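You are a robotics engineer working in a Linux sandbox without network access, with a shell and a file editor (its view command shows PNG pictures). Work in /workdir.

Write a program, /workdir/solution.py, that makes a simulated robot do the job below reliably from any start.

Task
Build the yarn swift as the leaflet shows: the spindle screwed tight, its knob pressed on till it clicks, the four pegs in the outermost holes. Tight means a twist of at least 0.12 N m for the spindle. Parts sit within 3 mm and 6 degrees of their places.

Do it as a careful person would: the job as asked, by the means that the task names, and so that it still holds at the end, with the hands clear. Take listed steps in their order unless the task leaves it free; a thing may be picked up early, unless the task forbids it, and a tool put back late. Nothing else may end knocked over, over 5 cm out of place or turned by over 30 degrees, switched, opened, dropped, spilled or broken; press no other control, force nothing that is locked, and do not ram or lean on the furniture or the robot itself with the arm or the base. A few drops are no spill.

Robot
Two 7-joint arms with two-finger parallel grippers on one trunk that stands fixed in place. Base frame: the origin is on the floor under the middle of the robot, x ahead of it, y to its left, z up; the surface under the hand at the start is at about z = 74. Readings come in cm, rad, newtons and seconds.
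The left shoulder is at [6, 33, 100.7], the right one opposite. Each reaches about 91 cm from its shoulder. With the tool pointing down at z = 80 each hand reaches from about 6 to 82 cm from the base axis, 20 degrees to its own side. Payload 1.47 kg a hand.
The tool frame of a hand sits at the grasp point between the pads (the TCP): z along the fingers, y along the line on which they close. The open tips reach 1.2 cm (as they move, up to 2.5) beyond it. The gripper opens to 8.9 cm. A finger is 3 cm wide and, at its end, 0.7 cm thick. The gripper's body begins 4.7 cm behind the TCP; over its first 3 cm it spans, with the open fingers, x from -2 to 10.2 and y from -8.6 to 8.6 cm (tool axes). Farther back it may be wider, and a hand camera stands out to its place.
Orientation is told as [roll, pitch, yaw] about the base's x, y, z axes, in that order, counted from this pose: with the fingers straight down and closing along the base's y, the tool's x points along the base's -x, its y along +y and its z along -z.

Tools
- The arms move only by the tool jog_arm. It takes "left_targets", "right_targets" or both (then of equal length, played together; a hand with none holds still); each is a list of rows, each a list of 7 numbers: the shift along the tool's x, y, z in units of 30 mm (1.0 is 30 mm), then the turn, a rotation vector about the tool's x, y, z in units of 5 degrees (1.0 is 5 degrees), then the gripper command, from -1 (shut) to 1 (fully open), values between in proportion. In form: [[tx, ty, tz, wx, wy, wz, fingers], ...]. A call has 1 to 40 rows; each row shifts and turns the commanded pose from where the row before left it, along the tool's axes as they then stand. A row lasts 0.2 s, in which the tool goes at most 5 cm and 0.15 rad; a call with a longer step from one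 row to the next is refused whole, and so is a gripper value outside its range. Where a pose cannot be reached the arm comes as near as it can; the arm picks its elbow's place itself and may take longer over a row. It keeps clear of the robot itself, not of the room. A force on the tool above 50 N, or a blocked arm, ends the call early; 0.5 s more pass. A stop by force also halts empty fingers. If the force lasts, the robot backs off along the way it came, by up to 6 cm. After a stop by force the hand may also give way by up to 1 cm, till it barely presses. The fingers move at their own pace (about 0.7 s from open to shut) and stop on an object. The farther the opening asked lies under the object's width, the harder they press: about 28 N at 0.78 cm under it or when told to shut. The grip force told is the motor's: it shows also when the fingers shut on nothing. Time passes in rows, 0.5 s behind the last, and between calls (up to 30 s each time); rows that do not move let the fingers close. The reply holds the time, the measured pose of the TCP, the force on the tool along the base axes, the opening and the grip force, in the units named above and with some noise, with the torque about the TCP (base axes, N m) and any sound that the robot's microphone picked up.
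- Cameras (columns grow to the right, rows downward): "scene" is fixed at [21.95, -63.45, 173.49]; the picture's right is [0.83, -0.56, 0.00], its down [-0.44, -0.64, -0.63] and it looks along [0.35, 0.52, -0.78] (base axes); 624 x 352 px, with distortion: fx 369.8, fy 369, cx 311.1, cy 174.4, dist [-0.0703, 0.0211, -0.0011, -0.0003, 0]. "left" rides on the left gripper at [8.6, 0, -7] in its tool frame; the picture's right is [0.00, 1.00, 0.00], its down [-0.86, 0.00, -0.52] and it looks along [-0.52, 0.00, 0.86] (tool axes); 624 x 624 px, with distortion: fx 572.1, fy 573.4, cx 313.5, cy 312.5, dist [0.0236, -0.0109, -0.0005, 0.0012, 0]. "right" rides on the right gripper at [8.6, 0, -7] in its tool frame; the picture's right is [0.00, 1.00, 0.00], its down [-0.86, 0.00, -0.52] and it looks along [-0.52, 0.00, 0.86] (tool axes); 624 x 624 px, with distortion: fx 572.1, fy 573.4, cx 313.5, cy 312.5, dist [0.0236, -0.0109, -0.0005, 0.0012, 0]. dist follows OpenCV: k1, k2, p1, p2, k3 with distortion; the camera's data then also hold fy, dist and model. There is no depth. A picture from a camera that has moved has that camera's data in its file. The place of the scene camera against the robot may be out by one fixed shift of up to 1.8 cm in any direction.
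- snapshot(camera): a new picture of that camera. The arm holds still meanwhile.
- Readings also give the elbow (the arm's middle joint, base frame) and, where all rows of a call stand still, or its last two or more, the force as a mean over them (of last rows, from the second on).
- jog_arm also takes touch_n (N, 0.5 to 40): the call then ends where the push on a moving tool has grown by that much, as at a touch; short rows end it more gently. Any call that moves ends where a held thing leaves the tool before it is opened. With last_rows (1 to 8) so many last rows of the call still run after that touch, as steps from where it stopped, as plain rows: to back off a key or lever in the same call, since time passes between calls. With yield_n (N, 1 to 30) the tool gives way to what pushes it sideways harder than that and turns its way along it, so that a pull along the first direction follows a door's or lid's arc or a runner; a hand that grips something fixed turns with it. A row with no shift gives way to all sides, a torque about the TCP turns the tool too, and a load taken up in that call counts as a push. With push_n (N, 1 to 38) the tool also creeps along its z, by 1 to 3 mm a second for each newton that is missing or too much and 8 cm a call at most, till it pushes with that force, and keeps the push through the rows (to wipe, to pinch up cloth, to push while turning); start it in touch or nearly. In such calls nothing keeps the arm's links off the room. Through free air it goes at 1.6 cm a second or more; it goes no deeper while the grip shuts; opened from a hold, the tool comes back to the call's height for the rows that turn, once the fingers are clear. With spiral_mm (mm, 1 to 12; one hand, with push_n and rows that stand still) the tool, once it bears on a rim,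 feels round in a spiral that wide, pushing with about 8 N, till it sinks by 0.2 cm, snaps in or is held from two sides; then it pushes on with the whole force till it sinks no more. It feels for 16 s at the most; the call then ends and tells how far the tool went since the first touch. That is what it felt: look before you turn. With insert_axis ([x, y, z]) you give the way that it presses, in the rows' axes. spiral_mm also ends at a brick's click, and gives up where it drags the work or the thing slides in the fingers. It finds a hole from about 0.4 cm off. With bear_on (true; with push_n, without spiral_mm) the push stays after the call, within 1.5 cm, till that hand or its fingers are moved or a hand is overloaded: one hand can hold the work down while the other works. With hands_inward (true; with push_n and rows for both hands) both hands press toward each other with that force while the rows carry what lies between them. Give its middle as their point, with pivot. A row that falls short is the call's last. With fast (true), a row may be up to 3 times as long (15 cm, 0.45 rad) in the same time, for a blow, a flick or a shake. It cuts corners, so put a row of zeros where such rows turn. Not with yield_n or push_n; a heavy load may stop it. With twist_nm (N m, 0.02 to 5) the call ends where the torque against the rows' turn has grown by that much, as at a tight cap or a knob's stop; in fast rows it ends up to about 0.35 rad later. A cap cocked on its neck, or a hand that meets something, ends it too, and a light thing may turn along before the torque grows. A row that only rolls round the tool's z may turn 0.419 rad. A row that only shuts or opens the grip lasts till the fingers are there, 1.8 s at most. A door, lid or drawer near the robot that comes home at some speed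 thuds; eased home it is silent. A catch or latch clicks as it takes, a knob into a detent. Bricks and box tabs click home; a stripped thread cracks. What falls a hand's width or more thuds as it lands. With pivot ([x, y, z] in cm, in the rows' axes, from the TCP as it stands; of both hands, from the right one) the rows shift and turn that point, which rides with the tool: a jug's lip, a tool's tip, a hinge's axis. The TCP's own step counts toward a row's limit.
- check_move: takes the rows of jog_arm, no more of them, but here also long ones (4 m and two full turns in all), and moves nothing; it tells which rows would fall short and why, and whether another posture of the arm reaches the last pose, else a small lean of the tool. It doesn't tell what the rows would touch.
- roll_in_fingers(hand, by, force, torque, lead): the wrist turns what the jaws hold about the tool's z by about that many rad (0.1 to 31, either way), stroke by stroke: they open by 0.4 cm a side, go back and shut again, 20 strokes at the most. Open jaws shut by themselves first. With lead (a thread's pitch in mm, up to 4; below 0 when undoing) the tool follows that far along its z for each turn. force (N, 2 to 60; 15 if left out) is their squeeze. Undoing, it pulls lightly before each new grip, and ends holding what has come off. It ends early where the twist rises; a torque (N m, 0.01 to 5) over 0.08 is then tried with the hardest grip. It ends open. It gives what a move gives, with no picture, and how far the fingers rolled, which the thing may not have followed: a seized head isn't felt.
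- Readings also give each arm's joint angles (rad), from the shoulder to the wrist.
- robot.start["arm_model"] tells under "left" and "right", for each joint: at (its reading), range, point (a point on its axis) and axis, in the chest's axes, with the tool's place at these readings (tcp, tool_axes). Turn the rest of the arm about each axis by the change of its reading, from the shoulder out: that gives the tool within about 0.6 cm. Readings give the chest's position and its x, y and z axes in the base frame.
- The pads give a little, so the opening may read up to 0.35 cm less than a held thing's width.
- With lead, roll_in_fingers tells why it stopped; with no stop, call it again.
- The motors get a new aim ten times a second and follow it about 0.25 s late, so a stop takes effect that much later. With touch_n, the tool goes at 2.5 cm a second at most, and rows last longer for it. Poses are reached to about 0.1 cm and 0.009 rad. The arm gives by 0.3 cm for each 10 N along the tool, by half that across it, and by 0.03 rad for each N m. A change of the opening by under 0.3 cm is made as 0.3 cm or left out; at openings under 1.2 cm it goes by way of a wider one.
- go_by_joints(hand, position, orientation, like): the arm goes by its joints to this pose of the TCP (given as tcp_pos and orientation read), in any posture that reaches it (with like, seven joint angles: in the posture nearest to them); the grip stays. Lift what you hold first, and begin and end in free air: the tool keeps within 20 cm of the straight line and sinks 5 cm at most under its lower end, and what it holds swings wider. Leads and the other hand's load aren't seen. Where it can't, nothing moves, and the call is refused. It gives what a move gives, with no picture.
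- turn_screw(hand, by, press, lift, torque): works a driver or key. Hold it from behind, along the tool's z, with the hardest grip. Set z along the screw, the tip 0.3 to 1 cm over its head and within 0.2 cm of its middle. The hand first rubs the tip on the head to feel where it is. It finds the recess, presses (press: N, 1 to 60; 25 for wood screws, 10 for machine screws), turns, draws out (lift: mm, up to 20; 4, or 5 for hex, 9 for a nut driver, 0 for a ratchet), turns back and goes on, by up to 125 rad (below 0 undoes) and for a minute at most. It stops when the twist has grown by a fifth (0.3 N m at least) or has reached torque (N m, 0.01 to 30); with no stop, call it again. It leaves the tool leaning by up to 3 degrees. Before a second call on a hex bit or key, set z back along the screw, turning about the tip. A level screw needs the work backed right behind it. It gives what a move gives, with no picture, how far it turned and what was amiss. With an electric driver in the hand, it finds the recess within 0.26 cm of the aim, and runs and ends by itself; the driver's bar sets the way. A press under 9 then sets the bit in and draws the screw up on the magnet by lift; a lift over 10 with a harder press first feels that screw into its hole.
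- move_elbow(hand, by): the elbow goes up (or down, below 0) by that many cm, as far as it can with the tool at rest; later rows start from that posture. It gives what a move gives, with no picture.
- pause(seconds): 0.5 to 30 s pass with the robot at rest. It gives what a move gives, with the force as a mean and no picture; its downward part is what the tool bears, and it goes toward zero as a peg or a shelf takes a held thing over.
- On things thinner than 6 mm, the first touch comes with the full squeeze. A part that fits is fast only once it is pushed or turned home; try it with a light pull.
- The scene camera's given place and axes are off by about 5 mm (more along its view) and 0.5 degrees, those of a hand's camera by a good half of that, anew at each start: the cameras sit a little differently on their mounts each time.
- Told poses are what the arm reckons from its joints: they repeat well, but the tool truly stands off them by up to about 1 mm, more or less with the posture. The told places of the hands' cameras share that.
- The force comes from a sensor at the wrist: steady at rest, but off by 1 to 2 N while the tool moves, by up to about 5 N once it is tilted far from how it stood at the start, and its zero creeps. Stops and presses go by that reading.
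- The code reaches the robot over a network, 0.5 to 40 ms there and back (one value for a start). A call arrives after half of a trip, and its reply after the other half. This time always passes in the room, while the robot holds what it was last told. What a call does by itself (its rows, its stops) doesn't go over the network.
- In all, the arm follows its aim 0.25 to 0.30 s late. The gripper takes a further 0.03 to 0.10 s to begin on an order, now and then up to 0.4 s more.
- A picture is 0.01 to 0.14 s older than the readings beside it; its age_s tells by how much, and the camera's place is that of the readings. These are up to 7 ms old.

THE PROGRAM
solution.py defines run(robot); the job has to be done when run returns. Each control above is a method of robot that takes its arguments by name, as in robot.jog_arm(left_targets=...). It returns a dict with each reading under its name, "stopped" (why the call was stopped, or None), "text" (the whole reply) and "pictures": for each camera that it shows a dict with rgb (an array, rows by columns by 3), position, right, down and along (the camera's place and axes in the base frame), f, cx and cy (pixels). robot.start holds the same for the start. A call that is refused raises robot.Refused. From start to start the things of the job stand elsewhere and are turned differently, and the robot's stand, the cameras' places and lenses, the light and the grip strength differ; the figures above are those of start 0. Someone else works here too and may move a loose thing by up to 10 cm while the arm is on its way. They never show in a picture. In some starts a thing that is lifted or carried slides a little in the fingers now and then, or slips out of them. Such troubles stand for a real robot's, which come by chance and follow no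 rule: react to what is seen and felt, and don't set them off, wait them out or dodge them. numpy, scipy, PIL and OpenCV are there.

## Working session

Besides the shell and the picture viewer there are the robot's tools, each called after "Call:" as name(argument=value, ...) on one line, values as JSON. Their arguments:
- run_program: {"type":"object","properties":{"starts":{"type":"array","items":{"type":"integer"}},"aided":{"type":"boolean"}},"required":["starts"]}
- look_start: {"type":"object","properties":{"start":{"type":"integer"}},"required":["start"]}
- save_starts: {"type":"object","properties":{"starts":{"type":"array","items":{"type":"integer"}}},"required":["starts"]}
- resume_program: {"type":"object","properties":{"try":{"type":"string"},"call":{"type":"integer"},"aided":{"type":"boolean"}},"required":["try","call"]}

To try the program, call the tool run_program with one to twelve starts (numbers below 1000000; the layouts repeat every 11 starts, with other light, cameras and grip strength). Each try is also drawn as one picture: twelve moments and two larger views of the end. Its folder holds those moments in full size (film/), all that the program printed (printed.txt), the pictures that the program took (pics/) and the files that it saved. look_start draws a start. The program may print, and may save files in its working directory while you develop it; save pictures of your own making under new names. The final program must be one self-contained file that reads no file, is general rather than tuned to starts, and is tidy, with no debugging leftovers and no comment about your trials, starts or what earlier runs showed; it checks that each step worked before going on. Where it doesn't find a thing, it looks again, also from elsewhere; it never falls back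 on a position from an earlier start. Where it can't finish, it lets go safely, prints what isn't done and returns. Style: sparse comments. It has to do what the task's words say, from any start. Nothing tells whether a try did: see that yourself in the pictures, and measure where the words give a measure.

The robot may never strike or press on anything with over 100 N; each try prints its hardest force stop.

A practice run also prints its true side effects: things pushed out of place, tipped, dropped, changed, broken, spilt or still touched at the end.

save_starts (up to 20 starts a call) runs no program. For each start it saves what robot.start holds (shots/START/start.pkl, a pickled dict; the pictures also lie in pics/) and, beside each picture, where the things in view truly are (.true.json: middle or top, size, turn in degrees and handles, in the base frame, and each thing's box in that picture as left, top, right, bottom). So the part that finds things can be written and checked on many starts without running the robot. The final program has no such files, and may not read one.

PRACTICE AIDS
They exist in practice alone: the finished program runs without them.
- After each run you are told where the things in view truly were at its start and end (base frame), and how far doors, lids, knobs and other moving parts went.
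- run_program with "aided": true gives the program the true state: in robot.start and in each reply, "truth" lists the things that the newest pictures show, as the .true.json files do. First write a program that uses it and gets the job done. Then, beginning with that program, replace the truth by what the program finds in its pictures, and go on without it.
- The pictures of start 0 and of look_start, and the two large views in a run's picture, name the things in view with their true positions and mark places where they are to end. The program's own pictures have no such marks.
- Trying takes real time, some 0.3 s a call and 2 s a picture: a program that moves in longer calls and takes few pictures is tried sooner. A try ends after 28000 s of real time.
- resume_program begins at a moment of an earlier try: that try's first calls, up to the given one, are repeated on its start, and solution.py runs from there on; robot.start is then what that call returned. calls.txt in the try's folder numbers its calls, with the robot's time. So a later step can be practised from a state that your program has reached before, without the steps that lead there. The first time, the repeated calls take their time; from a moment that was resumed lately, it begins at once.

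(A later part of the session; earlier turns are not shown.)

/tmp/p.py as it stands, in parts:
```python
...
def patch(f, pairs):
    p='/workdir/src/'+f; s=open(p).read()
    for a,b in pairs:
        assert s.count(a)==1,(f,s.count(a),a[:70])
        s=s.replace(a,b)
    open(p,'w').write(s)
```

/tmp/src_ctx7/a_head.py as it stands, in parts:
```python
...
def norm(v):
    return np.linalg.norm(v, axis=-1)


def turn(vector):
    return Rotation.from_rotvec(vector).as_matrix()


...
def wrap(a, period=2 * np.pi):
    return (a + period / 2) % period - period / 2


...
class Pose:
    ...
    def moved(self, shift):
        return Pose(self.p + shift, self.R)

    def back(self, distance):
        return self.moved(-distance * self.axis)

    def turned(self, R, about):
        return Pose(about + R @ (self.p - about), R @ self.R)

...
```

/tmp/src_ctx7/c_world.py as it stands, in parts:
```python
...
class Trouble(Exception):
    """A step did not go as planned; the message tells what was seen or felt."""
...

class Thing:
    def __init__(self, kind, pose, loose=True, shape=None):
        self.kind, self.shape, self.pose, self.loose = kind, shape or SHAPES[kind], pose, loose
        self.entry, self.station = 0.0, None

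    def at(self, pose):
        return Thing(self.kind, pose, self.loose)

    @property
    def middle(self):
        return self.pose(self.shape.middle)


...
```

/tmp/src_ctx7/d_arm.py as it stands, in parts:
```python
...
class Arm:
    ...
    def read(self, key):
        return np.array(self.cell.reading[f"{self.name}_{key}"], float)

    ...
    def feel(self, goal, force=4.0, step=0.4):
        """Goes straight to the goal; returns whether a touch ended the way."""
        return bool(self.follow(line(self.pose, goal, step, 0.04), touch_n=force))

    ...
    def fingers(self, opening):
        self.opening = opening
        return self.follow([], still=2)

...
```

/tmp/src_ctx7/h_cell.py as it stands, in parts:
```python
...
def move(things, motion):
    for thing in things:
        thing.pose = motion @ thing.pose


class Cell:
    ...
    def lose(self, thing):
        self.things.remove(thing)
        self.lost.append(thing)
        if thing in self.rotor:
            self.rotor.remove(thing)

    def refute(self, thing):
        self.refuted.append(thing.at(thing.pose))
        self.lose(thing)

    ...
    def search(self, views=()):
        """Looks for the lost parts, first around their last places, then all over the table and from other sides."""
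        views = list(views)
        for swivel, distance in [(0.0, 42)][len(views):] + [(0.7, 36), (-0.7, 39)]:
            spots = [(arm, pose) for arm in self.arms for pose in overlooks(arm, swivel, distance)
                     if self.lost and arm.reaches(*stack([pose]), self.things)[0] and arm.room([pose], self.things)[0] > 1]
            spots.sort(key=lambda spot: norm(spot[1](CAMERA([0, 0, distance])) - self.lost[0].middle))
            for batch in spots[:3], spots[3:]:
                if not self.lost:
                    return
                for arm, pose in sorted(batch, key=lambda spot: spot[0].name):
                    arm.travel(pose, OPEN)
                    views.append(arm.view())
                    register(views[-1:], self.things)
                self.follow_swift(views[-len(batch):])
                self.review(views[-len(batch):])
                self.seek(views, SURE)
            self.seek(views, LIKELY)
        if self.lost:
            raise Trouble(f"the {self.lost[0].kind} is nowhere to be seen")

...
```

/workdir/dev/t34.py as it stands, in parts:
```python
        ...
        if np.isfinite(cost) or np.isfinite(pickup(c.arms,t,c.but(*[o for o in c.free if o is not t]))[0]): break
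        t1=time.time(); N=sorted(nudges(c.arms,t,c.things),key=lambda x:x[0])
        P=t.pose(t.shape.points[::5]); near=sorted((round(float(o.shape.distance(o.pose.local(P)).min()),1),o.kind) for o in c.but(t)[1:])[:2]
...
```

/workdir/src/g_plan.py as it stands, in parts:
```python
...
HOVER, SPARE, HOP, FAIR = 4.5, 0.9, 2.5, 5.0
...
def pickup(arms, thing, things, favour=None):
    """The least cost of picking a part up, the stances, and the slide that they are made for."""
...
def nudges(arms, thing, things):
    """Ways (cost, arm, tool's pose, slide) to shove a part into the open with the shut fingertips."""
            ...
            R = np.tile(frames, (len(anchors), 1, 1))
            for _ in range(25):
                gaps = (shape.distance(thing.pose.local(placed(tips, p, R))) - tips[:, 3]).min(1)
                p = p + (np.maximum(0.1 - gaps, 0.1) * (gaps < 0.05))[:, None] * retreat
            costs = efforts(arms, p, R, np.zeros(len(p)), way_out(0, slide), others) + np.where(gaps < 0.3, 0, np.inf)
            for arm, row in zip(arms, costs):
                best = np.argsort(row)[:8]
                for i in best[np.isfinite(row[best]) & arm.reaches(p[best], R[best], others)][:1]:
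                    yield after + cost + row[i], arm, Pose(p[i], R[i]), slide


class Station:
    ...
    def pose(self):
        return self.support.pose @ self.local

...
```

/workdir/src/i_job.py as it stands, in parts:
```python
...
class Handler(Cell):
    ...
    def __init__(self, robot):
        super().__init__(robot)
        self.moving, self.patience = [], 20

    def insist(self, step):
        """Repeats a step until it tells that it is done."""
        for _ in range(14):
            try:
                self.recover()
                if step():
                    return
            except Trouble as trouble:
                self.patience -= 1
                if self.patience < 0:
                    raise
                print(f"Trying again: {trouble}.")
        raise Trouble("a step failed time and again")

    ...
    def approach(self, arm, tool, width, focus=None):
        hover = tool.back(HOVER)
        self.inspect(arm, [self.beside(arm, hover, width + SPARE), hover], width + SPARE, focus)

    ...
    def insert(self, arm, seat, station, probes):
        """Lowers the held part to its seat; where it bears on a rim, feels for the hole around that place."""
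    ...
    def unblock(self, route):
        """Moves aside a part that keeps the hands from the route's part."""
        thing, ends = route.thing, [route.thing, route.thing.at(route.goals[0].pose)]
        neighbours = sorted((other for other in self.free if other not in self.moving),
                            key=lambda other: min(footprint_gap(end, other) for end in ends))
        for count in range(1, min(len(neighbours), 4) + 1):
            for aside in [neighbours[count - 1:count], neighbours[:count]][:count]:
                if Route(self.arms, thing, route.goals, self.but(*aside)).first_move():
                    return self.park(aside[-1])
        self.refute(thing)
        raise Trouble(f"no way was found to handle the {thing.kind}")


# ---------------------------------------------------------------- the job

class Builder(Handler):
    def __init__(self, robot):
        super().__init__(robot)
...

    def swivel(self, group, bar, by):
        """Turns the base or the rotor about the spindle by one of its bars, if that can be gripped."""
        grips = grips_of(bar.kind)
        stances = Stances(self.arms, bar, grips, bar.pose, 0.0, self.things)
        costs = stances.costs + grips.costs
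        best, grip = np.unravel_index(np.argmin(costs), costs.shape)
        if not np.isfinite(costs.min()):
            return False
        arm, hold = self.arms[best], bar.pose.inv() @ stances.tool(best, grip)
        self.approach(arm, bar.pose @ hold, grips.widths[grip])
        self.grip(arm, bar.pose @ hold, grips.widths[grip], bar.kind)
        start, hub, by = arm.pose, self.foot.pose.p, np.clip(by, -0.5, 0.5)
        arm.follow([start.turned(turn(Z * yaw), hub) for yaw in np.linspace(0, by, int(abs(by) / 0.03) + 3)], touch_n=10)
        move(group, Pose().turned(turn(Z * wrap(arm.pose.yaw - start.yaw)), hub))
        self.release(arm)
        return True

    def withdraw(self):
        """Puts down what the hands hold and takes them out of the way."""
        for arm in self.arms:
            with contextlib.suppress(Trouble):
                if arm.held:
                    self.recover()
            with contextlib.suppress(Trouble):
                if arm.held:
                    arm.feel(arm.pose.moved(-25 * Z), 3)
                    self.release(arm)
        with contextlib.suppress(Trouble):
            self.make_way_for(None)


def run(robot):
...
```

```bash
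cd /workdir && python3 - <<'E'
import sys; sys.path.insert(0,'/tmp'); from p import patch
s=open('/workdir/src/i_job.py').read()
a=s.index("    def swivel(self"); b=s.index("    def withdraw")
sw=s[a:b]; s=s[:a]+s[b:]
s=s.replace('''

# ---------------------------------------------------------------- the job''','\n'+sw.rstrip('\n')+'''


# ---------------------------------------------------------------- the job''')
open('/workdir/src/i_job.py','w').write(s)
patch('i_job.py',[
('''        """Moves aside a part that keeps the hands from the route's part."""''',
'''        """Gets at the route's part by moving another part or the rotor aside, or by shoving it into the open."""'''),
('''        self.refute(thing)
        raise Trouble(f"no way was found to handle the {thing.kind}")
''','''        if not thing.entry and not np.isfinite(pickup(self.arms, thing, self.things)[0]):
            away = thing.middle - self.foot.pose.p
            by = wrap(np.arctan2(away[1], away[0]) - self.rotor[0].pose.yaw - np.pi / 4, np.pi / 2) if self.rotor else 0
            if norm(away) < 24 and abs(by) > 0.15 and self.swivel(self.rotor, self.rotor[0], by) or self.nudge(thing):
                return None
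        self.refute(thing)
        raise Stuck(f"no way was found to handle the {thing.kind}")

    def nudge(self, thing):
        def worth(option):
            return option[0] + sum(2 for tool, slide in self.nudged if norm(tool.p - option[2].p) < 4 and slide @ option[3] > 0)

        options, before = list(nudges(self.arms, thing, self.things)), thing.middle
        if not options:
            return False
        _, arm, tool, slide = min(options, key=worth)
        self.approach(arm, tool, 0.0, thing)
        if self.lost or norm(thing.middle - before) > 0.5:
            return True
        tool = tool.moved(thing.middle - before)
        self.nudged.append((tool, slide))
        arm.fingers(0)
        if not arm.feel(tool.moved(0.45 * Z), 3):
            arm.feel(tool, 3, 0.15)
        if norm(arm.pose.p - tool.p) < 1:
            arm.feel(arm.pose.moved(slide), 10)
        arm.run([arm.pose.moved(0.3 * Z)])
        arm.feel(arm.pose.back(HOVER), 6, 1.0)
        self.lose(thing)
        return True
'''),
('''        self.moving, self.patience = [], 20''','''        self.moving, self.nudged, self.patience = [], [], 25'''),
('''        for _ in range(14):
            try:''','''        for _ in range(20):
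            try:'''),
('''                self.patience -= 1
''','''                self.patience -= 5 if isinstance(trouble, Stuck) else 1
'''),
])
patch('g_plan.py',[('''arm, Pose(p[i], R[i]), slide''','''arm, Pose(p[i] - 0.35 * retreat[2] * Z, R[i]), slide''')])
patch('h_cell.py',[('''raise Trouble(f"the {self.lost[0].kind} is nowhere''','''raise Stuck(f"the {self.lost[0].kind} is nowhere''')])
patch('c_world.py',[('''class Thing:''','''class Stuck(Trouble):
    """A part is not to be found or not to be reached."""


class Thing:''')])
s=open('/workdir/dev/t34.py').read()
s=s.replace('''        t1=time.time();''','''        away=t.middle-c.foot.pose.p; by=wrap(np.arctan2(away[1],away[0])-c.rotor[0].pose.yaw-np.pi/4,np.pi/2) if c.rotor else 0
        if norm(away)<24 and abs(by)>.15:
            move(c.rotor,Pose().turned(turn(Z*by),c.foot.pose.p)); SW.append(i)
            if np.isfinite(pickup(c.arms,t,c.things)[0]): break
        t1=time.time();''').replace("bad=[];","bad=[]; SW=[];").replace("'hops'","'swivels',len(SW),'hops'")
open('/workdir/dev/t34.py','w').write(s)
E
export OMP_NUM_THREADS=1;  (V=1 python3 dev/t34.py 0 >/tmp/o1 2>&1 & V=1 python3 dev/t34.py 1 > /tmp/o2 2>&1; wait); cat /tmp/o1 /tmp/o2
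```

```text
12 0 knob [61.5 -6.5 76. ] y0 2 ax [0. 0. 1.] [(0.1, 'foot'), (3.3, 'cross foot')] 8 (-0.5, array([-0., -7.,  0.]), 20) 4
14 0 knob [69.9 -4.6 76.3] y0 2 ax [0.7 0.7 0.2] [(1.6, 'cross foot'), (1.8, 'foot')] 43 (-0.6, array([ 6.1, -3.5,  0. ]), 20) 10
30 0 spindle [75.9 16.8 76.3] y0 12 ax [ 0.8  0.5 -0.1] [(0.1, 'short rack'), (5.1, 'leaflet')] 14 (-4.4, array([-2.5, -4.3,  0. ]), 20) 3
68 0 knob [ 72.2 -16.4  76.1] y0 7 ax [ 0.2  0.7 -0.6] [(0.1, 'long rack'), (5.0, 'rail')] 35 (-4.4, array([-3. , -1.7,  0. ]), 20) 6
76 0 peg [ 79.6 -27.8  76. ] y0 7 ax [ 0.1  1.  -0. ] [(1.0, 'long rack'), (4.9, 'leaflet')] 23 (-2.6, array([ 2.3, -3.9,  0. ]), 20) 8
80 0 crank grip [56.5  3.3 76. ] y0 7 ax [-1.   0.2  0. ] [(0.2, 'cross foot'), (4.1, 'blue arm')] 27 (-2.9, array([-7.,  0.,  0.]), 0) 8
98 0 peg [ 99.2 -32.1  75.1] y0 -3 ax [ 0.2  1.  -0. ] [(7.8, 'leaflet'), (16.6, 'peg')] 0 [] 0
108 0 crank grip [86.1 24.9 75. ] y0 -3 ax [ 1.  -0.2 -0. ] [(1.6, 'leaflet'), (7.5, 'short rack')] 29 (-1.0, array([1.8, 3. , 0. ]), 55) 6
122 0 knob [ 72.4 -25.1  76.7] y0 -2 ax [0.3 0.9 0.2] [(0.0, 'long rack'), (4.2, 'peg')] 16 (-3.6, array([-3.5, -6.1,  0. ]), 20) 7
136 0 crank grip [71.7 18.  76. ] y0 -2 ax [-0.5  0.9  0. ] [(0.1, 'short rack'), (6.8, 'foot')] 29 (-3.7, array([-0. , -5.5,  0. ]), 0) 7
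69 cases 1 bad 98 swivels 14 hops [60  9] time 89
35 0 hub disc [69.3 -7.7 75.3] y0 12 ax [0. 0. 1.] [(0.6, 'foot'), (4.1, 'peg')] 32 (-2.4, array([ 3.9, -2.3,  0. ]), 20) 6
39 0 knob [82.  -0.3 76.1] y0 12 ax [ 0.2 -0.7 -0.6] [(1.1, 'leaflet'), (3.9, 'cross foot')] 28 (-1.0, array([-1. ,  1.7,  0. ]), 40) 5
63 0 hub disc [70.4 -3.6 75.3] y0 7 ax [0. 0. 1.] [(0.0, 'cross foot'), (1.8, 'foot')] 0 [] 6
73 0 peg [ 79.1 -26.3  76. ] y0 7 ax [ 0.1  1.  -0. ] [(0.3, 'long rack'), (4.5, 'leaflet')] 20 (-2.5, array([ 2.8, -4.8,  0. ]), 20) 5
77 0 crank pin [72.6 16.9 75.6] y0 7 ax [-0.8  0.6 -0.1] [(1.0, 'short rack'), (7.4, 'foot')] 26 (-3.3, array([-5.6,  3.2,  0. ]), 20) 11
81 0 crank grip [60.8 -3.4 76. ] y0 7 ax [ 0.9 -0.5 -0. ] [(0.0, 'cross foot'), (0.3, 'foot')] 0 [] 4
107 0 crank grip [68.8  7.7 76. ] y0 -3 ax [-0.6  0.8  0. ] [(0.5, 'foot'), (3.8, 'white arm')] 33 (-3.2, array([0., 7., 0.]), 20) 8
117 0 hub disc [72.1 -5.2 75.3] y0 -2 ax [0. 0. 1.] [(1.8, 'cross foot'), (3.4, 'foot')] 30 (-2.0, array([ 3.9, -2.3,  0. ]), 20) 9
123 0 peg [ 79.7 -29.2  76. ] y0 -2 ax [-0. -1. -0.] [(1.3, 'long rack'), (2.5, 'peg')] 28 (-1.2, array([1.5, 2.6, 0. ]), 40) 11
68 cases 2 bad 63 81 swivels 16 hops [61  7] time 104
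```

```bash
cd /workdir && wc -l src/* && cat dev/build.py && cat dev/wrap.py
```

```text
   109 src/a_head.py
   210 src/b_shapes.py
    82 src/c_world.py
   246 src/d_arm.py
   229 src/e_sight.py
   293 src/f_find.py
   277 src/g_plan.py
   289 src/h_cell.py
   486 src/i_job.py
  2221 total
import glob,sys,pickle,base64
args=sys.argv[1:]
s=''.join(open(f).read() for f in sorted(glob.glob('/workdir/src/*.py')))
for f in args:
    if ':' in f:
        run,n=f.split(':'); n=int(n); d=glob.glob(f'/workdir/runs/{run}*')[0]
        st=[x for x in pickle.load(open(d+'/states.pkl','rb')) if x['n']<=n][-1]; print('state',st['n'],st['tag'])
        s+=open('/workdir/dev/restore.py').read()+open('/workdir/dev/model1.py').read()+f'''
import base64
_ST=pickle.loads(base64.b64decode({base64.b64encode(pickle.dumps(st))!r}))
def resumed(robot):
    _S['n']={n}; _S['pics']=50
    robot.start=dict(robot.pause(seconds=0.5),arm_model=MODEL)
    return restore(Builder(robot),_ST)
'''
    else: s+=open(f'/workdir/dev/{f}.py').read()
compile(s,'solution.py','exec'); open('/workdir/solution.py','w').write(s); print(len(s.splitlines()),'lines')


# ================= dev wrapper =================
import pickle, time, traceback
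np.set_printoptions(precision=2, suppress=True, linewidth=200)
_Q = open('q.txt', 'w'); _T = open('text.txt', 'w'); _L = open('log.txt', 'w'); _REC = []; _S = dict(n=0, truth={}, t0=time.time(), pics=0)
NAMES={'cross foot':'cross foot','glide washer':'washer','blue swift arm':'blue arm','white swift arm':'white arm','hub disc':'hub disc','skein peg':'peg','crank pin':'crank pin','crank grip':'crank grip','spindle':'spindle','spindle knob':'knob','swift foot':'foot'}
def _log(*a): print(f"#{_S['n']} {time.time()-_S['t0']:.0f}s", *a, file=_L, flush=True)
def _tr(thing):
    c = [t for t in _S.get('last') or [] if NAMES.get(t['name']) == thing.kind]
    if not c: return ''
    t = min(c, key=lambda t: norm(t['centre'] - thing.middle))
    return f" |err {thing.middle - t['centre']} tilt {angle(thing.pose.axis, Z)/DEG:.1f}/{t['tilt']}" + ('' if thing.shape.round else f" dyaw {wrap(thing.pose.yaw/DEG - t['yaw'], 180):.1f}")
class _Robot:
    def __init__(s, r): s.r, s.start, s.Refused = r, r.start, r.Refused
    def __getattr__(s, name):
        def f(**k):
            r = getattr(s.r, name)(**k); _S['n'] += 1
            if name == 'snapshot':
                _S['last'] = r.get('truth'); _S['pics'] += 1
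                for t in r.get('truth') or []:
                    key = t['name']; old = _S['truth'].setdefault(key, [])
                    if not any(norm(np.array(t['centre']) - c) < 1.0 for c in old): old.append(np.array(t['centre'])); _S['pics'] > 18 and _log('   truth', key, t['centre'], 'tilt', t['tilt'])
            else:
                h = k.get('hand') or ('left' if 'left_targets' in k else 'right')
                opts = {a: b for a, b in k.items() if a.endswith('_n') or a.endswith('_nm')}
                snd = {a: b for a, b in r.items() if 'sound' in a.lower() and b}
                if (r['stopped'] or opts or snd) and not (set(opts) == {'touch_n'} and opts['touch_n'] > 3 and not r['stopped']) or _S.get('verbose'):
                    _log('    ', name, h, len(k.get(h + '_targets', [])), opts, (r['stopped'] or '').replace('stopped in ', '').replace('(left hand)', '').replace('(right hand)', '').replace('the force on the tool changed by as much as was asked', 'TOUCH')[:50].split('; the comm')[0], 'p', np.array(r[h + '_tcp_pos']), 'F', np.array(r[h + '_contact_force']), 'T', np.round(r[h + '_torque'], 3).tolist(), 'w', r[h + '_width'], snd or '')
                print(_S['n'], h, *r[h + '_joint angles'], *r[h + '_tcp_pos'], *r[h + '_orientation'], *r[h + '_elbow'], file=_Q, flush=True)
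                extra = [l for l in r['text'].split('\n') if not l.startswith(('left_', 'right_', 'chest', 'clock', 'left joints', 'right joints', 'stopped in row', 'the left tool went', 'the right tool went'))]
                if extra: print(_S['n'], *extra, file=_T, flush=True)
                for word in ('heard', 'short'):
                    if word in r['text']: _log('    TEXT', r['text'][max(0, r['text'].index(word) - 60):r['text'].index(word) + 140].replace('\n', ' '))
            return r
        return f
def _wrap(cls, name, before=None, after=None):
    old = getattr(cls, name)
    def f(*a, **k):
        x = before and before(*a, **k)
        try: r = old(*a, **k)
        except Trouble as t:
            if not hasattr(t, 'seen'): t.seen = 1; _log('TROUBLE in', name, ':', t)
            raise
        after and after(r, x, *a, **k)
        return r
    setattr(cls, name, f)
def _state(c):
    ix = lambda t: c.parts.index(t)
    return dict(n=_S['n'], fixed=[(t.kind, t.pose.p, t.pose.R) for t in c.things if not t.loose], parts=[(t.pose.p, t.pose.R, t.entry, t.station and (t.station.support.kind, t.station.support.pose.p, t.station.local.p, t.station.local.R, t.station.entry)) for t in c.parts], lost=[ix(t) for t in c.lost], base=[ix(t) for t in c.base], facing=c.facing, places={ix(t): (ix(s.support), s.local.p) for t, s in c.places.items()}, rotor=[ix(t) for t in c.rotor], reading={k: v for k, v in c.reading.items() if k.startswith(('left_', 'right_'))},
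        arms=[dict(mount=(a.mount.p, a.mount.R), tint=a.tint, offset=a.offset, opening=a.opening, span=a.span, width=a.width, held=a.held and ix(a.held), hold=a.hold and (a.hold.p, a.hold.R)) for a in c.arms])
def _rec(c, tag): _REC.append(dict(_state(c), tag=tag)); pickle.dump(_REC, open('states.pkl', 'wb'))
def _lean(t): return f"lean{angle(t.axis,-Z)/DEG:.0f}{'u' if t.R[2,0]>0 else 'd'} yaw{np.arctan2(-t.R[1,0],-t.R[0,0])/DEG:.0f}"
def _after_inspect(views, x, c, arm, poses, opening=None, focus=None):
    _rec(c, 'inspect')
    _log('  inspect', arm.name, len(poses), 'offset', arm.offset, (f"{focus.kind} q{agreement(focus, views, c.things):.2f} at {focus.middle}" + _tr(focus)) if focus else 'foot' + _tr(c.foot), 'LOST ' + str([t.kind for t in c.lost]) if c.lost else '')
def _before_hold(c, arm, view): return arm.hold, view.open
def _after_hold(r, x, c, arm, view):
    m = arm.held.shape.middle; d = turn_of(arm.hold.R @ x[0].R.T) / DEG; v = view.shaded(); v.open = x[1]; t = arm.held.at(view.tool @ arm.hold)
    _log('  hold', arm.held.kind, 'mid', arm.hold(m) - x[0](m), 'origin', arm.hold.p - x[0].p, 'rot', d.round(1), f'q{agreement(t, [v]):.2f}', _tr(t))
_wrap(Cell, 'inspect', None, _after_inspect)
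_wrap(Cell, 'check_hold', _before_hold, _after_hold)
_wrap(Cell, 'correct', lambda c, arm, *a: arm.offset, lambda r, x, c, arm, v, t, re, w=None: w is not None and _log('  aim shift', arm.offset - x))
_wrap(Cell, 'lose', lambda c, t: _log('  LOSE', t.kind, t.middle))
_wrap(Cell, 'seek', lambda c, v, l: list(c.lost), lambda r, x, c, v, l: [_log('  FOUND', t.kind, t.middle, f'tilt {angle(t.pose.axis, Z)/DEG:.0f} q{agreement(t, v, c.things):.2f}') for t in x if t not in c.lost])
_wrap(Cell, 'survey', None, lambda r, x, c: _rec(c, 'survey'))
_wrap(Route, 'first_move', None, lambda r, x, ro, f=None: f and _log('  plan', ro.thing.kind, r and f"{ro.cost:.1f} {r[0].name} w{ro.grips.widths[r[2]]} c{ro.grips.costs[r[2]]:.1f} {_lean(r[1])} -> {r[3].support.kind} {'goal' if r[3] in ro.goals else 'via'}"))
_wrap(Builder, 'bring', lambda c, t, g: (_log('BRING', t.kind, t.middle, len(g)), _rec(c, 'bring ' + t.kind)))
_wrap(Builder, 'take', None, lambda r, x, c, ro, f: r and _log('  taken w', r[0].read('width'), 'grip', r[0].read('grasp_force')))
_wrap(Builder, 'leave', lambda c, a, s: None)
_wrap(Builder, 'insert', lambda c, arm, seat, e, p: _log('  insert', _lean(seat), 'told seat', seat.p - arm.offset), lambda r, x, c, arm, seat, e, p: _log('  inserted' if r else '  NOT IN', 'off', arm.pose.p - seat.p))
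_wrap(Builder, 'tighten', lambda c: (_log('TIGHTEN'), _rec(c, 'tighten')))
_wrap(Builder, 'press', lambda c, *a: (_log('PRESS'), _rec(c, 'press')))
_wrap(Builder, 'true_up', lambda c: (_log('TRUE UP'), _rec(c, 'true up')), lambda r, x, c: _log('  trued', r, 'foot', c.foot.pose.p, f'{c.foot.pose.yaw/DEG:.1f} facing {c.facing/DEG:.1f} rotor {c.rotor[0].pose.yaw/DEG:.1f}', [t.kind for t in c.missing]))
_wrap(Cell, 'overview', None, lambda r, x, c, a: _rec(c, 'overview'))
_wrap(Builder, 'swivel', lambda c, g, b, by: _log('SWIVEL', b.kind, by / DEG))
_wrap(Builder, 'grip', None)
_wrap(Builder, 'refuge', None, lambda r, x, c, a: _log('  REFUGE', r.support.kind, r.pose.p))
_wrap(Cell, 'examine', None, lambda r, x, c, k: (_rec(c, 'examine'), _log('  EXAMINED', k.middle, _tr(k))))
_wrap(Arm, 'glide', None)
_wrap(Builder, 'recover', lambda c: time.time() - _S['t0'] > 9000 and 1 / 0)
_run = run
def run(robot):
    try: _run(_Robot(robot))
    except Exception: print(traceback.format_exc()[-1200:]); _log(traceback.format_exc())
    _log('END', 'pics', _S['pics'], 'cpu', round(time.process_time())); print('calls', _S['n'], 'real', round(time.time() - _S['t0']), 'cpu', round(time.process_time()))
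```

```bash
cd /workdir && cat src/i_job.py
```

```text
# ---------------------------------------------------------------- handling

PROBES = [np.zeros(3)] + [radius * heading(i * np.pi / 3 + 3.5 * radius) for radius in (0.17, 0.32) for i in (0, 2, 4, 1, 3, 5)]
STOUT = ("washer", "blue arm", "white arm", "hub disc")


def liking(marks):
    """A cost for tool poses close to marked ones: (arm, pose, cost) each."""
    def favour(arm, p, R):
        return sum(cost * ((norm(p - pose.p) < 0.8) & (np.sum(R * pose.R, (1, 2)) > 2.975))
                   for other, pose, cost in marks if other is arm)
    return favour


def close(a, b):
    return a.gap(b) @ np.array([1, 8]) < 2.2


def sits(thing, station):
    off = thing.pose.p - station.pose.p
    if not station.entry:
        return thing.station is station
    return norm(off[:2]) < 0.5 and off[2] < 0.28 and angle(thing.pose.axis, station.pose.axis) < 6 * DEG


class Handler(Cell):
    """Picks parts up, sets them down, and clears up after what goes wrong."""

    def __init__(self, robot):
        super().__init__(robot)
        self.moving, self.nudged, self.patience = [], [], 25

    def insist(self, step):
        """Repeats a step until it tells that it is done."""
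        for _ in range(20):
            try:
                self.recover()
                if step():
                    return
            except Trouble as trouble:
                self.patience -= 5 if isinstance(trouble, Stuck) else 1
                if self.patience < 0:
                    raise
                print(f"Trying again: {trouble}.")
        raise Trouble("a step failed time and again")

    def recover(self):
        """Empties the hands and finds what is lost."""
        for arm in self.arms:
            if arm.held:
                self.leave(arm, self.refuge(arm))
        self.search()

    def refuge(self, arm):
        """Where the held part can be put down; if the fingers reach past it, from a little above the table."""
        spots = waypoints(arm.held, self.things)
        for lift in 0, 0.5, 1.2, 2.5:
            stations = [Station(spot.support, spot.local.moved(lift * Z), spot.entry, spot.cost) for spot in spots
                        if not lift or spot.support.kind == "board"]
            costs = [self.stance(arm, station)[0] + station.cost + 3 * (station.entry > 0) for station in stations]
            if np.isfinite(min(costs, default=np.inf)):
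                return stations[np.argmin(costs)]
        raise Trouble(f"there is no place to put the {arm.held.kind} down")

    def approach(self, arm, tool, width, focus=None):
        hover = tool.back(HOVER)
        self.inspect(arm, [self.beside(arm, hover, width + SPARE), hover], width + SPARE, focus)

    def grip(self, arm, tool, width, kind):
        """Closes in from the hover pose and shuts the fingers."""
        if abs(arm.opening - width - SPARE) > 0.05:
            arm.fingers(width + SPARE)
        arm.settle(tool.back(HOVER), 0.08)
        for _ in range(2):
            if arm.feel(tool, 3.5):
                if norm(arm.pose.p - tool.p) > 0.4:
                    arm.run(line(arm.pose, tool.back(HOVER)))
                    raise Trouble(f"the fingers met something on their way to the {kind}")
                arm.run([arm.pose.moved(0.1 * Z)])
                break
            if norm(arm.pose.p - tool.p) < 0.08:
                break
        arm.span = width
        arm.fingers(0)
        if abs(arm.read("width") - width) > 0.2 + 0.05 * width:
            self.release(arm)
            raise Trouble(f"the fingers did not close on the {kind} as planned")

    def release(self, arm):
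        arm.held = None
        arm.fingers(arm.span + SPARE)
        arm.run(line(arm.pose, arm.pose.back(HOVER), 1.0))

    def take(self, route, failed):
        """Picks the part up; returns the arm and the station to bring it to, or None if it has to be planned anew."""
        thing, looked = route.thing, []
        if thing.kind == "knob" and not thing.entry:
            self.examine(thing)
        for _ in range(5):
            if self.lost or any(sits(thing, goal) for goal in route.goals):
                return None
            choice = route.first_move(liking(failed + looked))
            if choice is None:
                return self.unblock(route)
            arm, tool, grip, station = choice
            width = route.grips.widths[grip]
            if looked and looked[0][0] is arm and close(looked[0][1], tool):
                break
            self.approach(arm, tool, width, thing)
            looked = [(arm, tool, -1.5)]
        else:
            raise Trouble(f"the {thing.kind} does not keep still")
        failed.append((arm, tool, 1.5))
        self.grip(arm, tool, width, thing.kind)
        arm.held, arm.hold = thing, route.grips.poses[grip].inv().moved(arm.pose.local(tool.p) * [1, 0, 1])
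        entry, origin, thing.entry, thing.station = thing.entry, thing.station, 0.0, None
        corners = [arm.pose.moved(shift) for shift in (0 * Z, 0.45 * Z, 0.45 * Z + route.slide, route.slide + (entry + 2.5) * Z)]
        if arm.follow([pose for a, b in zip(corners, corners[1:]) for pose in line(a, b, 0.5)], touch_n=8):
            arm.feel(tool)
            thing.entry, thing.station = entry, origin
            self.release(arm)
            raise Trouble(f"the {thing.kind} does not come free")
        return arm, station

    def stance(self, arm, station, favour=None):
        """The cost and the tool's pose for setting the held part down at the station."""
        grips = Grips([arm.hold.inv()], [arm.span], [0])
        stances = Stances([arm], arm.held, grips, station.pose, station.entry, self.things, favour, ease=0.2)
        return stances.costs[0, 0], stances.tool(0, 0)

    def aim(self, arm, station):
        """Brings the held part over the station; returns the tool's pose that seats it, by close pictures."""
        thing, looked, above = arm.held, [], (station.entry + 1.0) * Z
        for _ in range(5):
            cost, tool = self.stance(arm, station, liking(looked))
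            if not np.isfinite(cost) or self.in_the_way(thing.at(station.pose), 0.1):
                raise Trouble(f"there is no room to set the {thing.kind} down")
            if looked and close(looked[0][1], tool):
                return tool
            try:
                views = self.inspect(arm, [self.beside(arm, tool.moved(above), None), tool.moved(above)])
            except Moved:
                looked = []
                continue
            if thing.shape.round and station.support.kind != "board" and station.support not in self.base:
                self.correct(arm, views, [station.support], (6, 4, 3), station.mouth)
            looked = [(arm, tool, -3.0)]
        raise Trouble(f"the {thing.kind}'s place does not keep still")

    def leave(self, arm, station):
        """Sets the held part down at the station and looks whether it stays there."""
        thing = arm.held
        for count in (4, 7) if thing.kind == "knob" else (4, 7, 13):
            seat = self.aim(arm, station)
            if self.insert(arm, seat, station, PROBES[:count if station.entry and thing.kind not in STOUT else 1]):
                thing.station, thing.entry = station, station.entry
                self.release(arm)
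                self.inspect(arm, [arm.pose], focus=thing)
                return
        raise Trouble(f"the {thing.kind} does not go in")

    def insert(self, arm, seat, station, probes):
        """Lowers the held part to its seat; where it bears on a rim, feels for the hole around that place."""
        lower = self.ease_in if station.rocks else self.push_in
        rim = station.entry
        for probe in probes:
            arm.settle(seat.moved(probe + (rim + 0.35) * Z))
            if lower(arm, seat.moved(probe), station.entry):
                return True
            left = arm.pose.p[2] - seat.p[2]
            rim = max(left, station.entry)
            arm.run(line(arm.pose, arm.pose.moved((rim + 0.35 - left) * Z), 0.3), still=2)
        return False

    @staticmethod
    def push_in(arm, seat, entry):
        def left():
            return arm.pose.p[2] - seat.p[2]

        mouth = seat.moved(max(entry - 0.35, 0) * Z)
        arm.follow(line(arm.pose, mouth, 0.13) + line(mouth, seat.moved(-0.15 * Z), 0.25), touch_n=3)
        if entry and arm.held.kind in STOUT:
            for _ in range(3):
                before = left()
                if before > 0.25:
                    arm.feel(arm.pose.moved(-(before + 0.1) * Z), 6, 0.2)
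                if left() > max(before - 0.15, 0.35):
                    arm.follow([], 3, push_n=4, spiral_mm=3, insert_axis=(-Z @ arm.pose.R).tolist())
                    break
        elif 0.25 < left() < entry - 0.2:
            arm.feel(arm.pose.moved(-(left() + 0.1) * Z), 6, 0.15)
        return left() < (max(0.25, 0.3 * entry) if entry else 0.6)

    @staticmethod
    def ease_in(arm, seat, entry):
        """Stops just short of the seat: the least push rocks the rotor, which flips pegs out as it drops back."""
        unloaded = arm.read("contact_force")
        for left in min(entry, 0.75), 0.6, 0.45, 0.3:
            touched = arm.follow(line(arm.pose, seat.moved(left * Z), 0.15), still=3, touch_n=3)
            push = arm.read("contact_force") - unloaded
            if touched or push[2] > 1.1 + (left < 0.4) * norm(push[:2]):
                return False
        return True

    def in_the_way(self, ghost, margin):
        return [thing for thing in self.free if thing not in self.moving and footprint_gap(ghost, thing) < margin and
                thing.pose(thing.shape.points)[:, 2].max() > ghost.pose(ghost.shape.points)[:, 2].min() - 0.3]

    def bring(self, thing, goals):
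        """Moves a part until the pictures show it at one of the goals."""
        routes, failed = [], []

        def step():
            if any(sits(thing, goal) or goal.support in self.lost + self.free for goal in goals):
                return True
            if len(goals) == 1:
                self.clear(thing, goals[0])
            route = routes.pop() if routes else Route(self.arms, thing, goals, self.things)
            taken = self.take(route, failed)
            if taken:
                self.leave(*taken)
                routes.append(route)
            return False

        self.moving.append(thing)
        try:
            self.insist(step)
        finally:
            self.moving.remove(thing)

    def park(self, thing):
        self.bring(thing, waypoints(thing, self.things))

    def clear(self, part, goal):
        """Parks the parts that are where this one is to go, or that it would put out of reach."""
        ghost, others = part.at(goal.pose), self.but(part)
        for thing in self.free:
            if thing in self.moving or footprint_gap(ghost, thing) > 6:
                continue
            if part.shape.round:
                hinders = thing in self.in_the_way(ghost, 0.5)
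            else:
                grips = grips_of(thing.kind)
                now, then = ((Stances(self.arms, thing, grips, thing.pose, thing.entry, room).costs + grips.costs).min()
                             for room in (others, others + [ghost]))
                hinders = footprint_gap(ghost, thing) < 0.7 or then > now + 2
            if hinders:
                self.park(thing)

    def unblock(self, route):
        """Gets at the route's part by moving another part or the rotor aside, or by shoving it into the open."""
        thing, ends = route.thing, [route.thing, route.thing.at(route.goals[0].pose)]
        neighbours = sorted((other for other in self.free if other not in self.moving),
                            key=lambda other: min(footprint_gap(end, other) for end in ends))
        for count in range(1, min(len(neighbours), 4) + 1):
            for aside in [neighbours[count - 1:count], neighbours[:count]][:count]:
                if Route(self.arms, thing, route.goals, self.but(*aside)).first_move():
                    return self.park(aside[-1])
        if not thing.entry and not np.isfinite(pickup(self.arms, thing, self.things)[0]):
            away = thing.middle - self.foot.pose.p
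            by = wrap(np.arctan2(away[1], away[0]) - self.rotor[0].pose.yaw - np.pi / 4, np.pi / 2) if self.rotor else 0
            if norm(away) < 24 and abs(by) > 0.15 and self.swivel(self.rotor, self.rotor[0], by) or self.nudge(thing):
                return None
        self.refute(thing)
        raise Stuck(f"no way was found to handle the {thing.kind}")

    def nudge(self, thing):
        def worth(option):
            return option[0] + sum(2 for tool, slide in self.nudged if norm(tool.p - option[2].p) < 4 and slide @ option[3] > 0)

        options, before = list(nudges(self.arms, thing, self.things)), thing.middle
        if not options:
            return False
        _, arm, tool, slide = min(options, key=worth)
        self.approach(arm, tool, 0.0, thing)
        if self.lost or norm(thing.middle - before) > 0.5:
            return True
        tool = tool.moved(thing.middle - before)
        self.nudged.append((tool, slide))
        arm.fingers(0)
        if not arm.feel(tool.moved(0.45 * Z), 3):
            arm.feel(tool, 3, 0.15)
        if norm(arm.pose.p - tool.p) < 1:
            arm.feel(arm.pose.moved(slide), 10)
        arm.run([arm.pose.moved(0.3 * Z)])
        arm.feel(arm.pose.back(HOVER), 6, 1.0)
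        self.lose(thing)
        return True

    def swivel(self, group, bar, by):
        """Turns the base or the rotor about the spindle by one of its bars, if that can be gripped."""
        grips = grips_of(bar.kind)
        stances = Stances(self.arms, bar, grips, bar.pose, 0.0, self.things)
        costs = stances.costs + grips.costs
        best, grip = np.unravel_index(np.argmin(costs), costs.shape)
        if not np.isfinite(costs.min()):
            return False
        arm, hold = self.arms[best], bar.pose.inv() @ stances.tool(best, grip)
        self.approach(arm, bar.pose @ hold, grips.widths[grip])
        self.grip(arm, bar.pose @ hold, grips.widths[grip], bar.kind)
        start, hub, by = arm.pose, self.foot.pose.p, np.clip(by, -0.5, 0.5)
        arm.follow([start.turned(turn(Z * yaw), hub) for yaw in np.linspace(0, by, int(abs(by) / 0.03) + 3)], touch_n=10)
        move(group, Pose().turned(turn(Z * wrap(arm.pose.yaw - start.yaw)), hub))
        self.release(arm)
        return True


# ---------------------------------------------------------------- the job

class Builder(Handler):
    def __init__(self, robot):
        super().__init__(robot)
        foot, blue, white, cross_foot, *self.pegs, washer, hub_disc, knob, crank_grip, spindle, crank_pin = self.parts
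        self.spindle, self.knob, self.facing = spindle, knob, None
        self.places = {
            cross_foot: Station(foot, level([0, 0, 0], np.pi / 2), 2.4),
            spindle: Station(foot, Pose([0, 0, 0.4]), 2.0),
            washer: Station(spindle, Pose([0, 0, 3.2]), 4.5),
            blue: Station(spindle, level([0, 0, 3.97], np.pi / 4), 3.7),
            white: Station(blue, level([0, 0, 0], -np.pi / 2), 3.7),
            hub_disc: Station(spindle, Pose([0, 0, 5.77]), 1.9),
            knob: Station(spindle, Pose([0, 0, 6.7]), 1.0),
            **{peg: Station(bar, Pose([side * PEG_HOLE, 0, 0.3]), 1.5, rocks=True)
               for peg, (bar, side) in zip(self.pegs, [(white, -1), (white, 1), (blue, 1), (blue, -1)])},
            crank_pin: Station(white, Pose([CRANK_HOLE, 0, 0.3]), 1.5, rocks=True),
            crank_grip: Station(crank_pin, Pose([0, 0, 2.1]), 4.1, rocks=True),
        }

    @property
    def missing(self):
        return [thing for thing in self.places if thing not in self.base + self.rotor]

    @property
    def clicked(self):
        return max(self.heard.rfind("snap"), self.heard.rfind("click")) > self.heard.rfind("pop")

    def build(self):
        self.survey()
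        if np.sin(self.foot.pose.yaw) > 0:
            self.foot.pose = self.foot.pose @ level([0, 0, 0], np.pi)
        self.facing = self.foot.pose.yaw
        self.assemble()

    def assemble(self):
        for _ in range(3):
            while self.missing:
                self.mount(self.missing[0])
                if self.knob in self.base and not self.clicked:
                    self.base.remove(self.knob)
            self.insist(self.true_up)
            if not self.missing:
                return
        raise Trouble("parts keep leaving their places")

    def mount(self, thing):
        if thing is self.spindle:
            self.insist(self.tighten)
        elif thing is self.knob:
            self.heard = ""
            self.insist(self.press)
        else:
            thing = self.easiest_peg(thing) if thing in self.pegs else thing
            self.bring(thing, [self.places[thing]])
        for arm in self.arms:
            arm.balked.clear()
        place = self.places[thing]
        if place.support in self.base + self.rotor:
            thing.station, thing.pose = place, place.pose
            (self.rotor if thing.kind == "blue arm" or place.support in self.rotor else self.base).append(thing)

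    def easiest_peg(self, first):
        """Gives the first peg's hole to the free peg that is easiest to bring there."""
        def effort(peg):
            direct = Route(self.arms, peg, [self.places[first]], self.things, direct=True)
            direct.first_move()
            return min(direct.cost, FAIR + HOP) + 0.01 * norm(peg.middle - self.places[first].mouth)

        best = min((peg for peg in self.pegs if peg in self.free), key=effort, default=first)
        self.places[first], self.places[best] = self.places[best], self.places[first]
        return best

    def tighten(self):
        """Runs the spindle down by its collar, stroke by stroke, and proves the twist with a slow last stroke."""
        def collar(yaw):
            return Pose(self.foot.pose.p + 5.35 * Z, tool_axes(outward + np.pi + yaw))

        def stroke(count, step, twist):
            arm.settle(collar(2.1), 0.06)
            arm.fingers(0)
            if abs(arm.read("width") - 3.0) > 0.35:
                arm.fingers(4.6)
                raise Trouble("the fingers did not close on the spindle's collar")
            path = [arm.pose @ level([0, 0, 0], step * max(i, 0)) for i in range(-3, count + 1)]
            stopped = arm.follow(path, push_n=7, twist_nm=twist)
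            arm.fingers(4.6)
            arm.run([collar(yaw) for yaw in np.linspace(wrap(arm.pose.yaw - collar(0).yaw), 2.1, 16)])
            return "torque" in (stopped or "")

        spindle, seat, arm = self.spindle, self.places[self.spindle], self.nearest_arm
        fresh = spindle.station is not seat
        if fresh:
            self.bring(spindle, [Station(self.foot, Pose([0, 0, 1.15]), 1.25)])
        outward = np.arctan2(*(self.foot.pose.p - arm.chain.shoulder)[1::-1])
        hover = collar(2.1).back(HOVER)
        self.inspect(arm, [self.beside(arm, hover, 4.6), hover], 4.6, spindle)
        if self.lost or not close(hover, collar(2.1).back(HOVER)):
            return False
        arm.settle(collar(2.1).back(HOVER), 0.08)
        if arm.feel(collar(2.1)):
            raise Trouble("the fingers met something on their way to the collar")
        spindle.station = seat
        snug = any(stroke(*((14, 0.3) if fresh and i < 5 else (35, 0.12)), 0.09) for i in range(12))
        tight = snug and stroke(36, 0.0175, 0.19)
        arm.run(line(arm.pose, collar(2.1).back(HOVER)))
        self.inspect(arm, [self.beside(arm, hover, 4.6), hover], 4.6, spindle)
        if not (tight and spindle in self.things and sits(spindle, seat)):
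            raise Trouble("the spindle is not yet tight on its seat")
        return True

    def press(self):
        """Sets the knob on the spindle's tip and presses it with the shut fingertips until it clicks."""
        knob, seat = self.knob, self.places[self.knob]
        self.bring(knob, [Station(self.spindle, Pose([0, 0, 6.85]), 0.85)])
        grips = Grips([Pose([0, 0, 2.3 + finger_reach(0)], tool_axes(0))], [0.0], [0])
        stances = Stances(self.arms, knob, grips, seat.pose, 1.0, self.things)
        best, hub = np.argmin(stances.costs[:, 0]), seat.pose.p
        arm, tool = self.arms[best], stances.tool(best, 0)
        self.inspect(arm, [tool.back(3)], 0.0, knob)
        if self.lost:
            return False
        tool = tool.moved(seat.pose.p - hub)
        arm.settle(tool.back(1.2), 0.08)
        if not arm.feel(tool.back(-0.3), 3, 0.25):
            arm.run(line(arm.pose, tool.back(HOVER)))
            raise Trouble("the knob is not under the fingertips")
        for force in 16, 24, 32, 38:
            if not self.clicked:
                arm.follow([], 10, push_n=force, yield_n=2)
        arm.follow(line(arm.pose, arm.pose.back(HOVER)))
        arm.run(line(arm.pose, tool.back(HOVER)))
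        if not self.clicked:
            raise Trouble("the knob did not click")
        return True

    def true_up(self):
        """Looks the swift over: takes back what has left its place, and turns base and rotor as the leaflet shows."""
        views = [view.shaded() for view in self.overview(self.nearest_arm)]
        for thing in self.rotor[2:]:
            before = thing.pose
            if showing(views, thing, self.things) and not (self.on_station(thing, views) > LIKELY and sits(thing, thing.station)):
                self.lose(thing)
            thing.pose = before
        if self.missing:
            return True
        blue, cross_foot = self.rotor[0], self.base[1]
        for group, bar, off, most in ((self.base + self.rotor, cross_foot, self.foot.pose.yaw - self.facing, 5 * DEG),
                                      (self.rotor, blue, blue.pose.yaw - self.places[blue].pose.yaw, 4 * DEG)):
            if abs(wrap(off)) > most and self.swivel(group, bar, -wrap(off)):
                return False
        return True

    def withdraw(self):
        """Puts down what the hands hold and takes them out of the way."""
        for arm in self.arms:
            with contextlib.suppress(Trouble):
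                if arm.held:
                    self.recover()
            with contextlib.suppress(Trouble):
                if arm.held:
                    arm.feel(arm.pose.moved(-25 * Z), 3)
                    self.release(arm)
        with contextlib.suppress(Trouble):
            self.make_way_for(None)


def run(robot):
    builder = Builder(robot)
    try:
        builder.build()
        print("The yarn swift is built.")
    except Trouble as trouble:
        undone = ", ".join(thing.kind for thing in builder.missing) or "the last look at the swift"
        print(f"Stopped: {trouble}. Not done: {undone}.")
    builder.withdraw()
```

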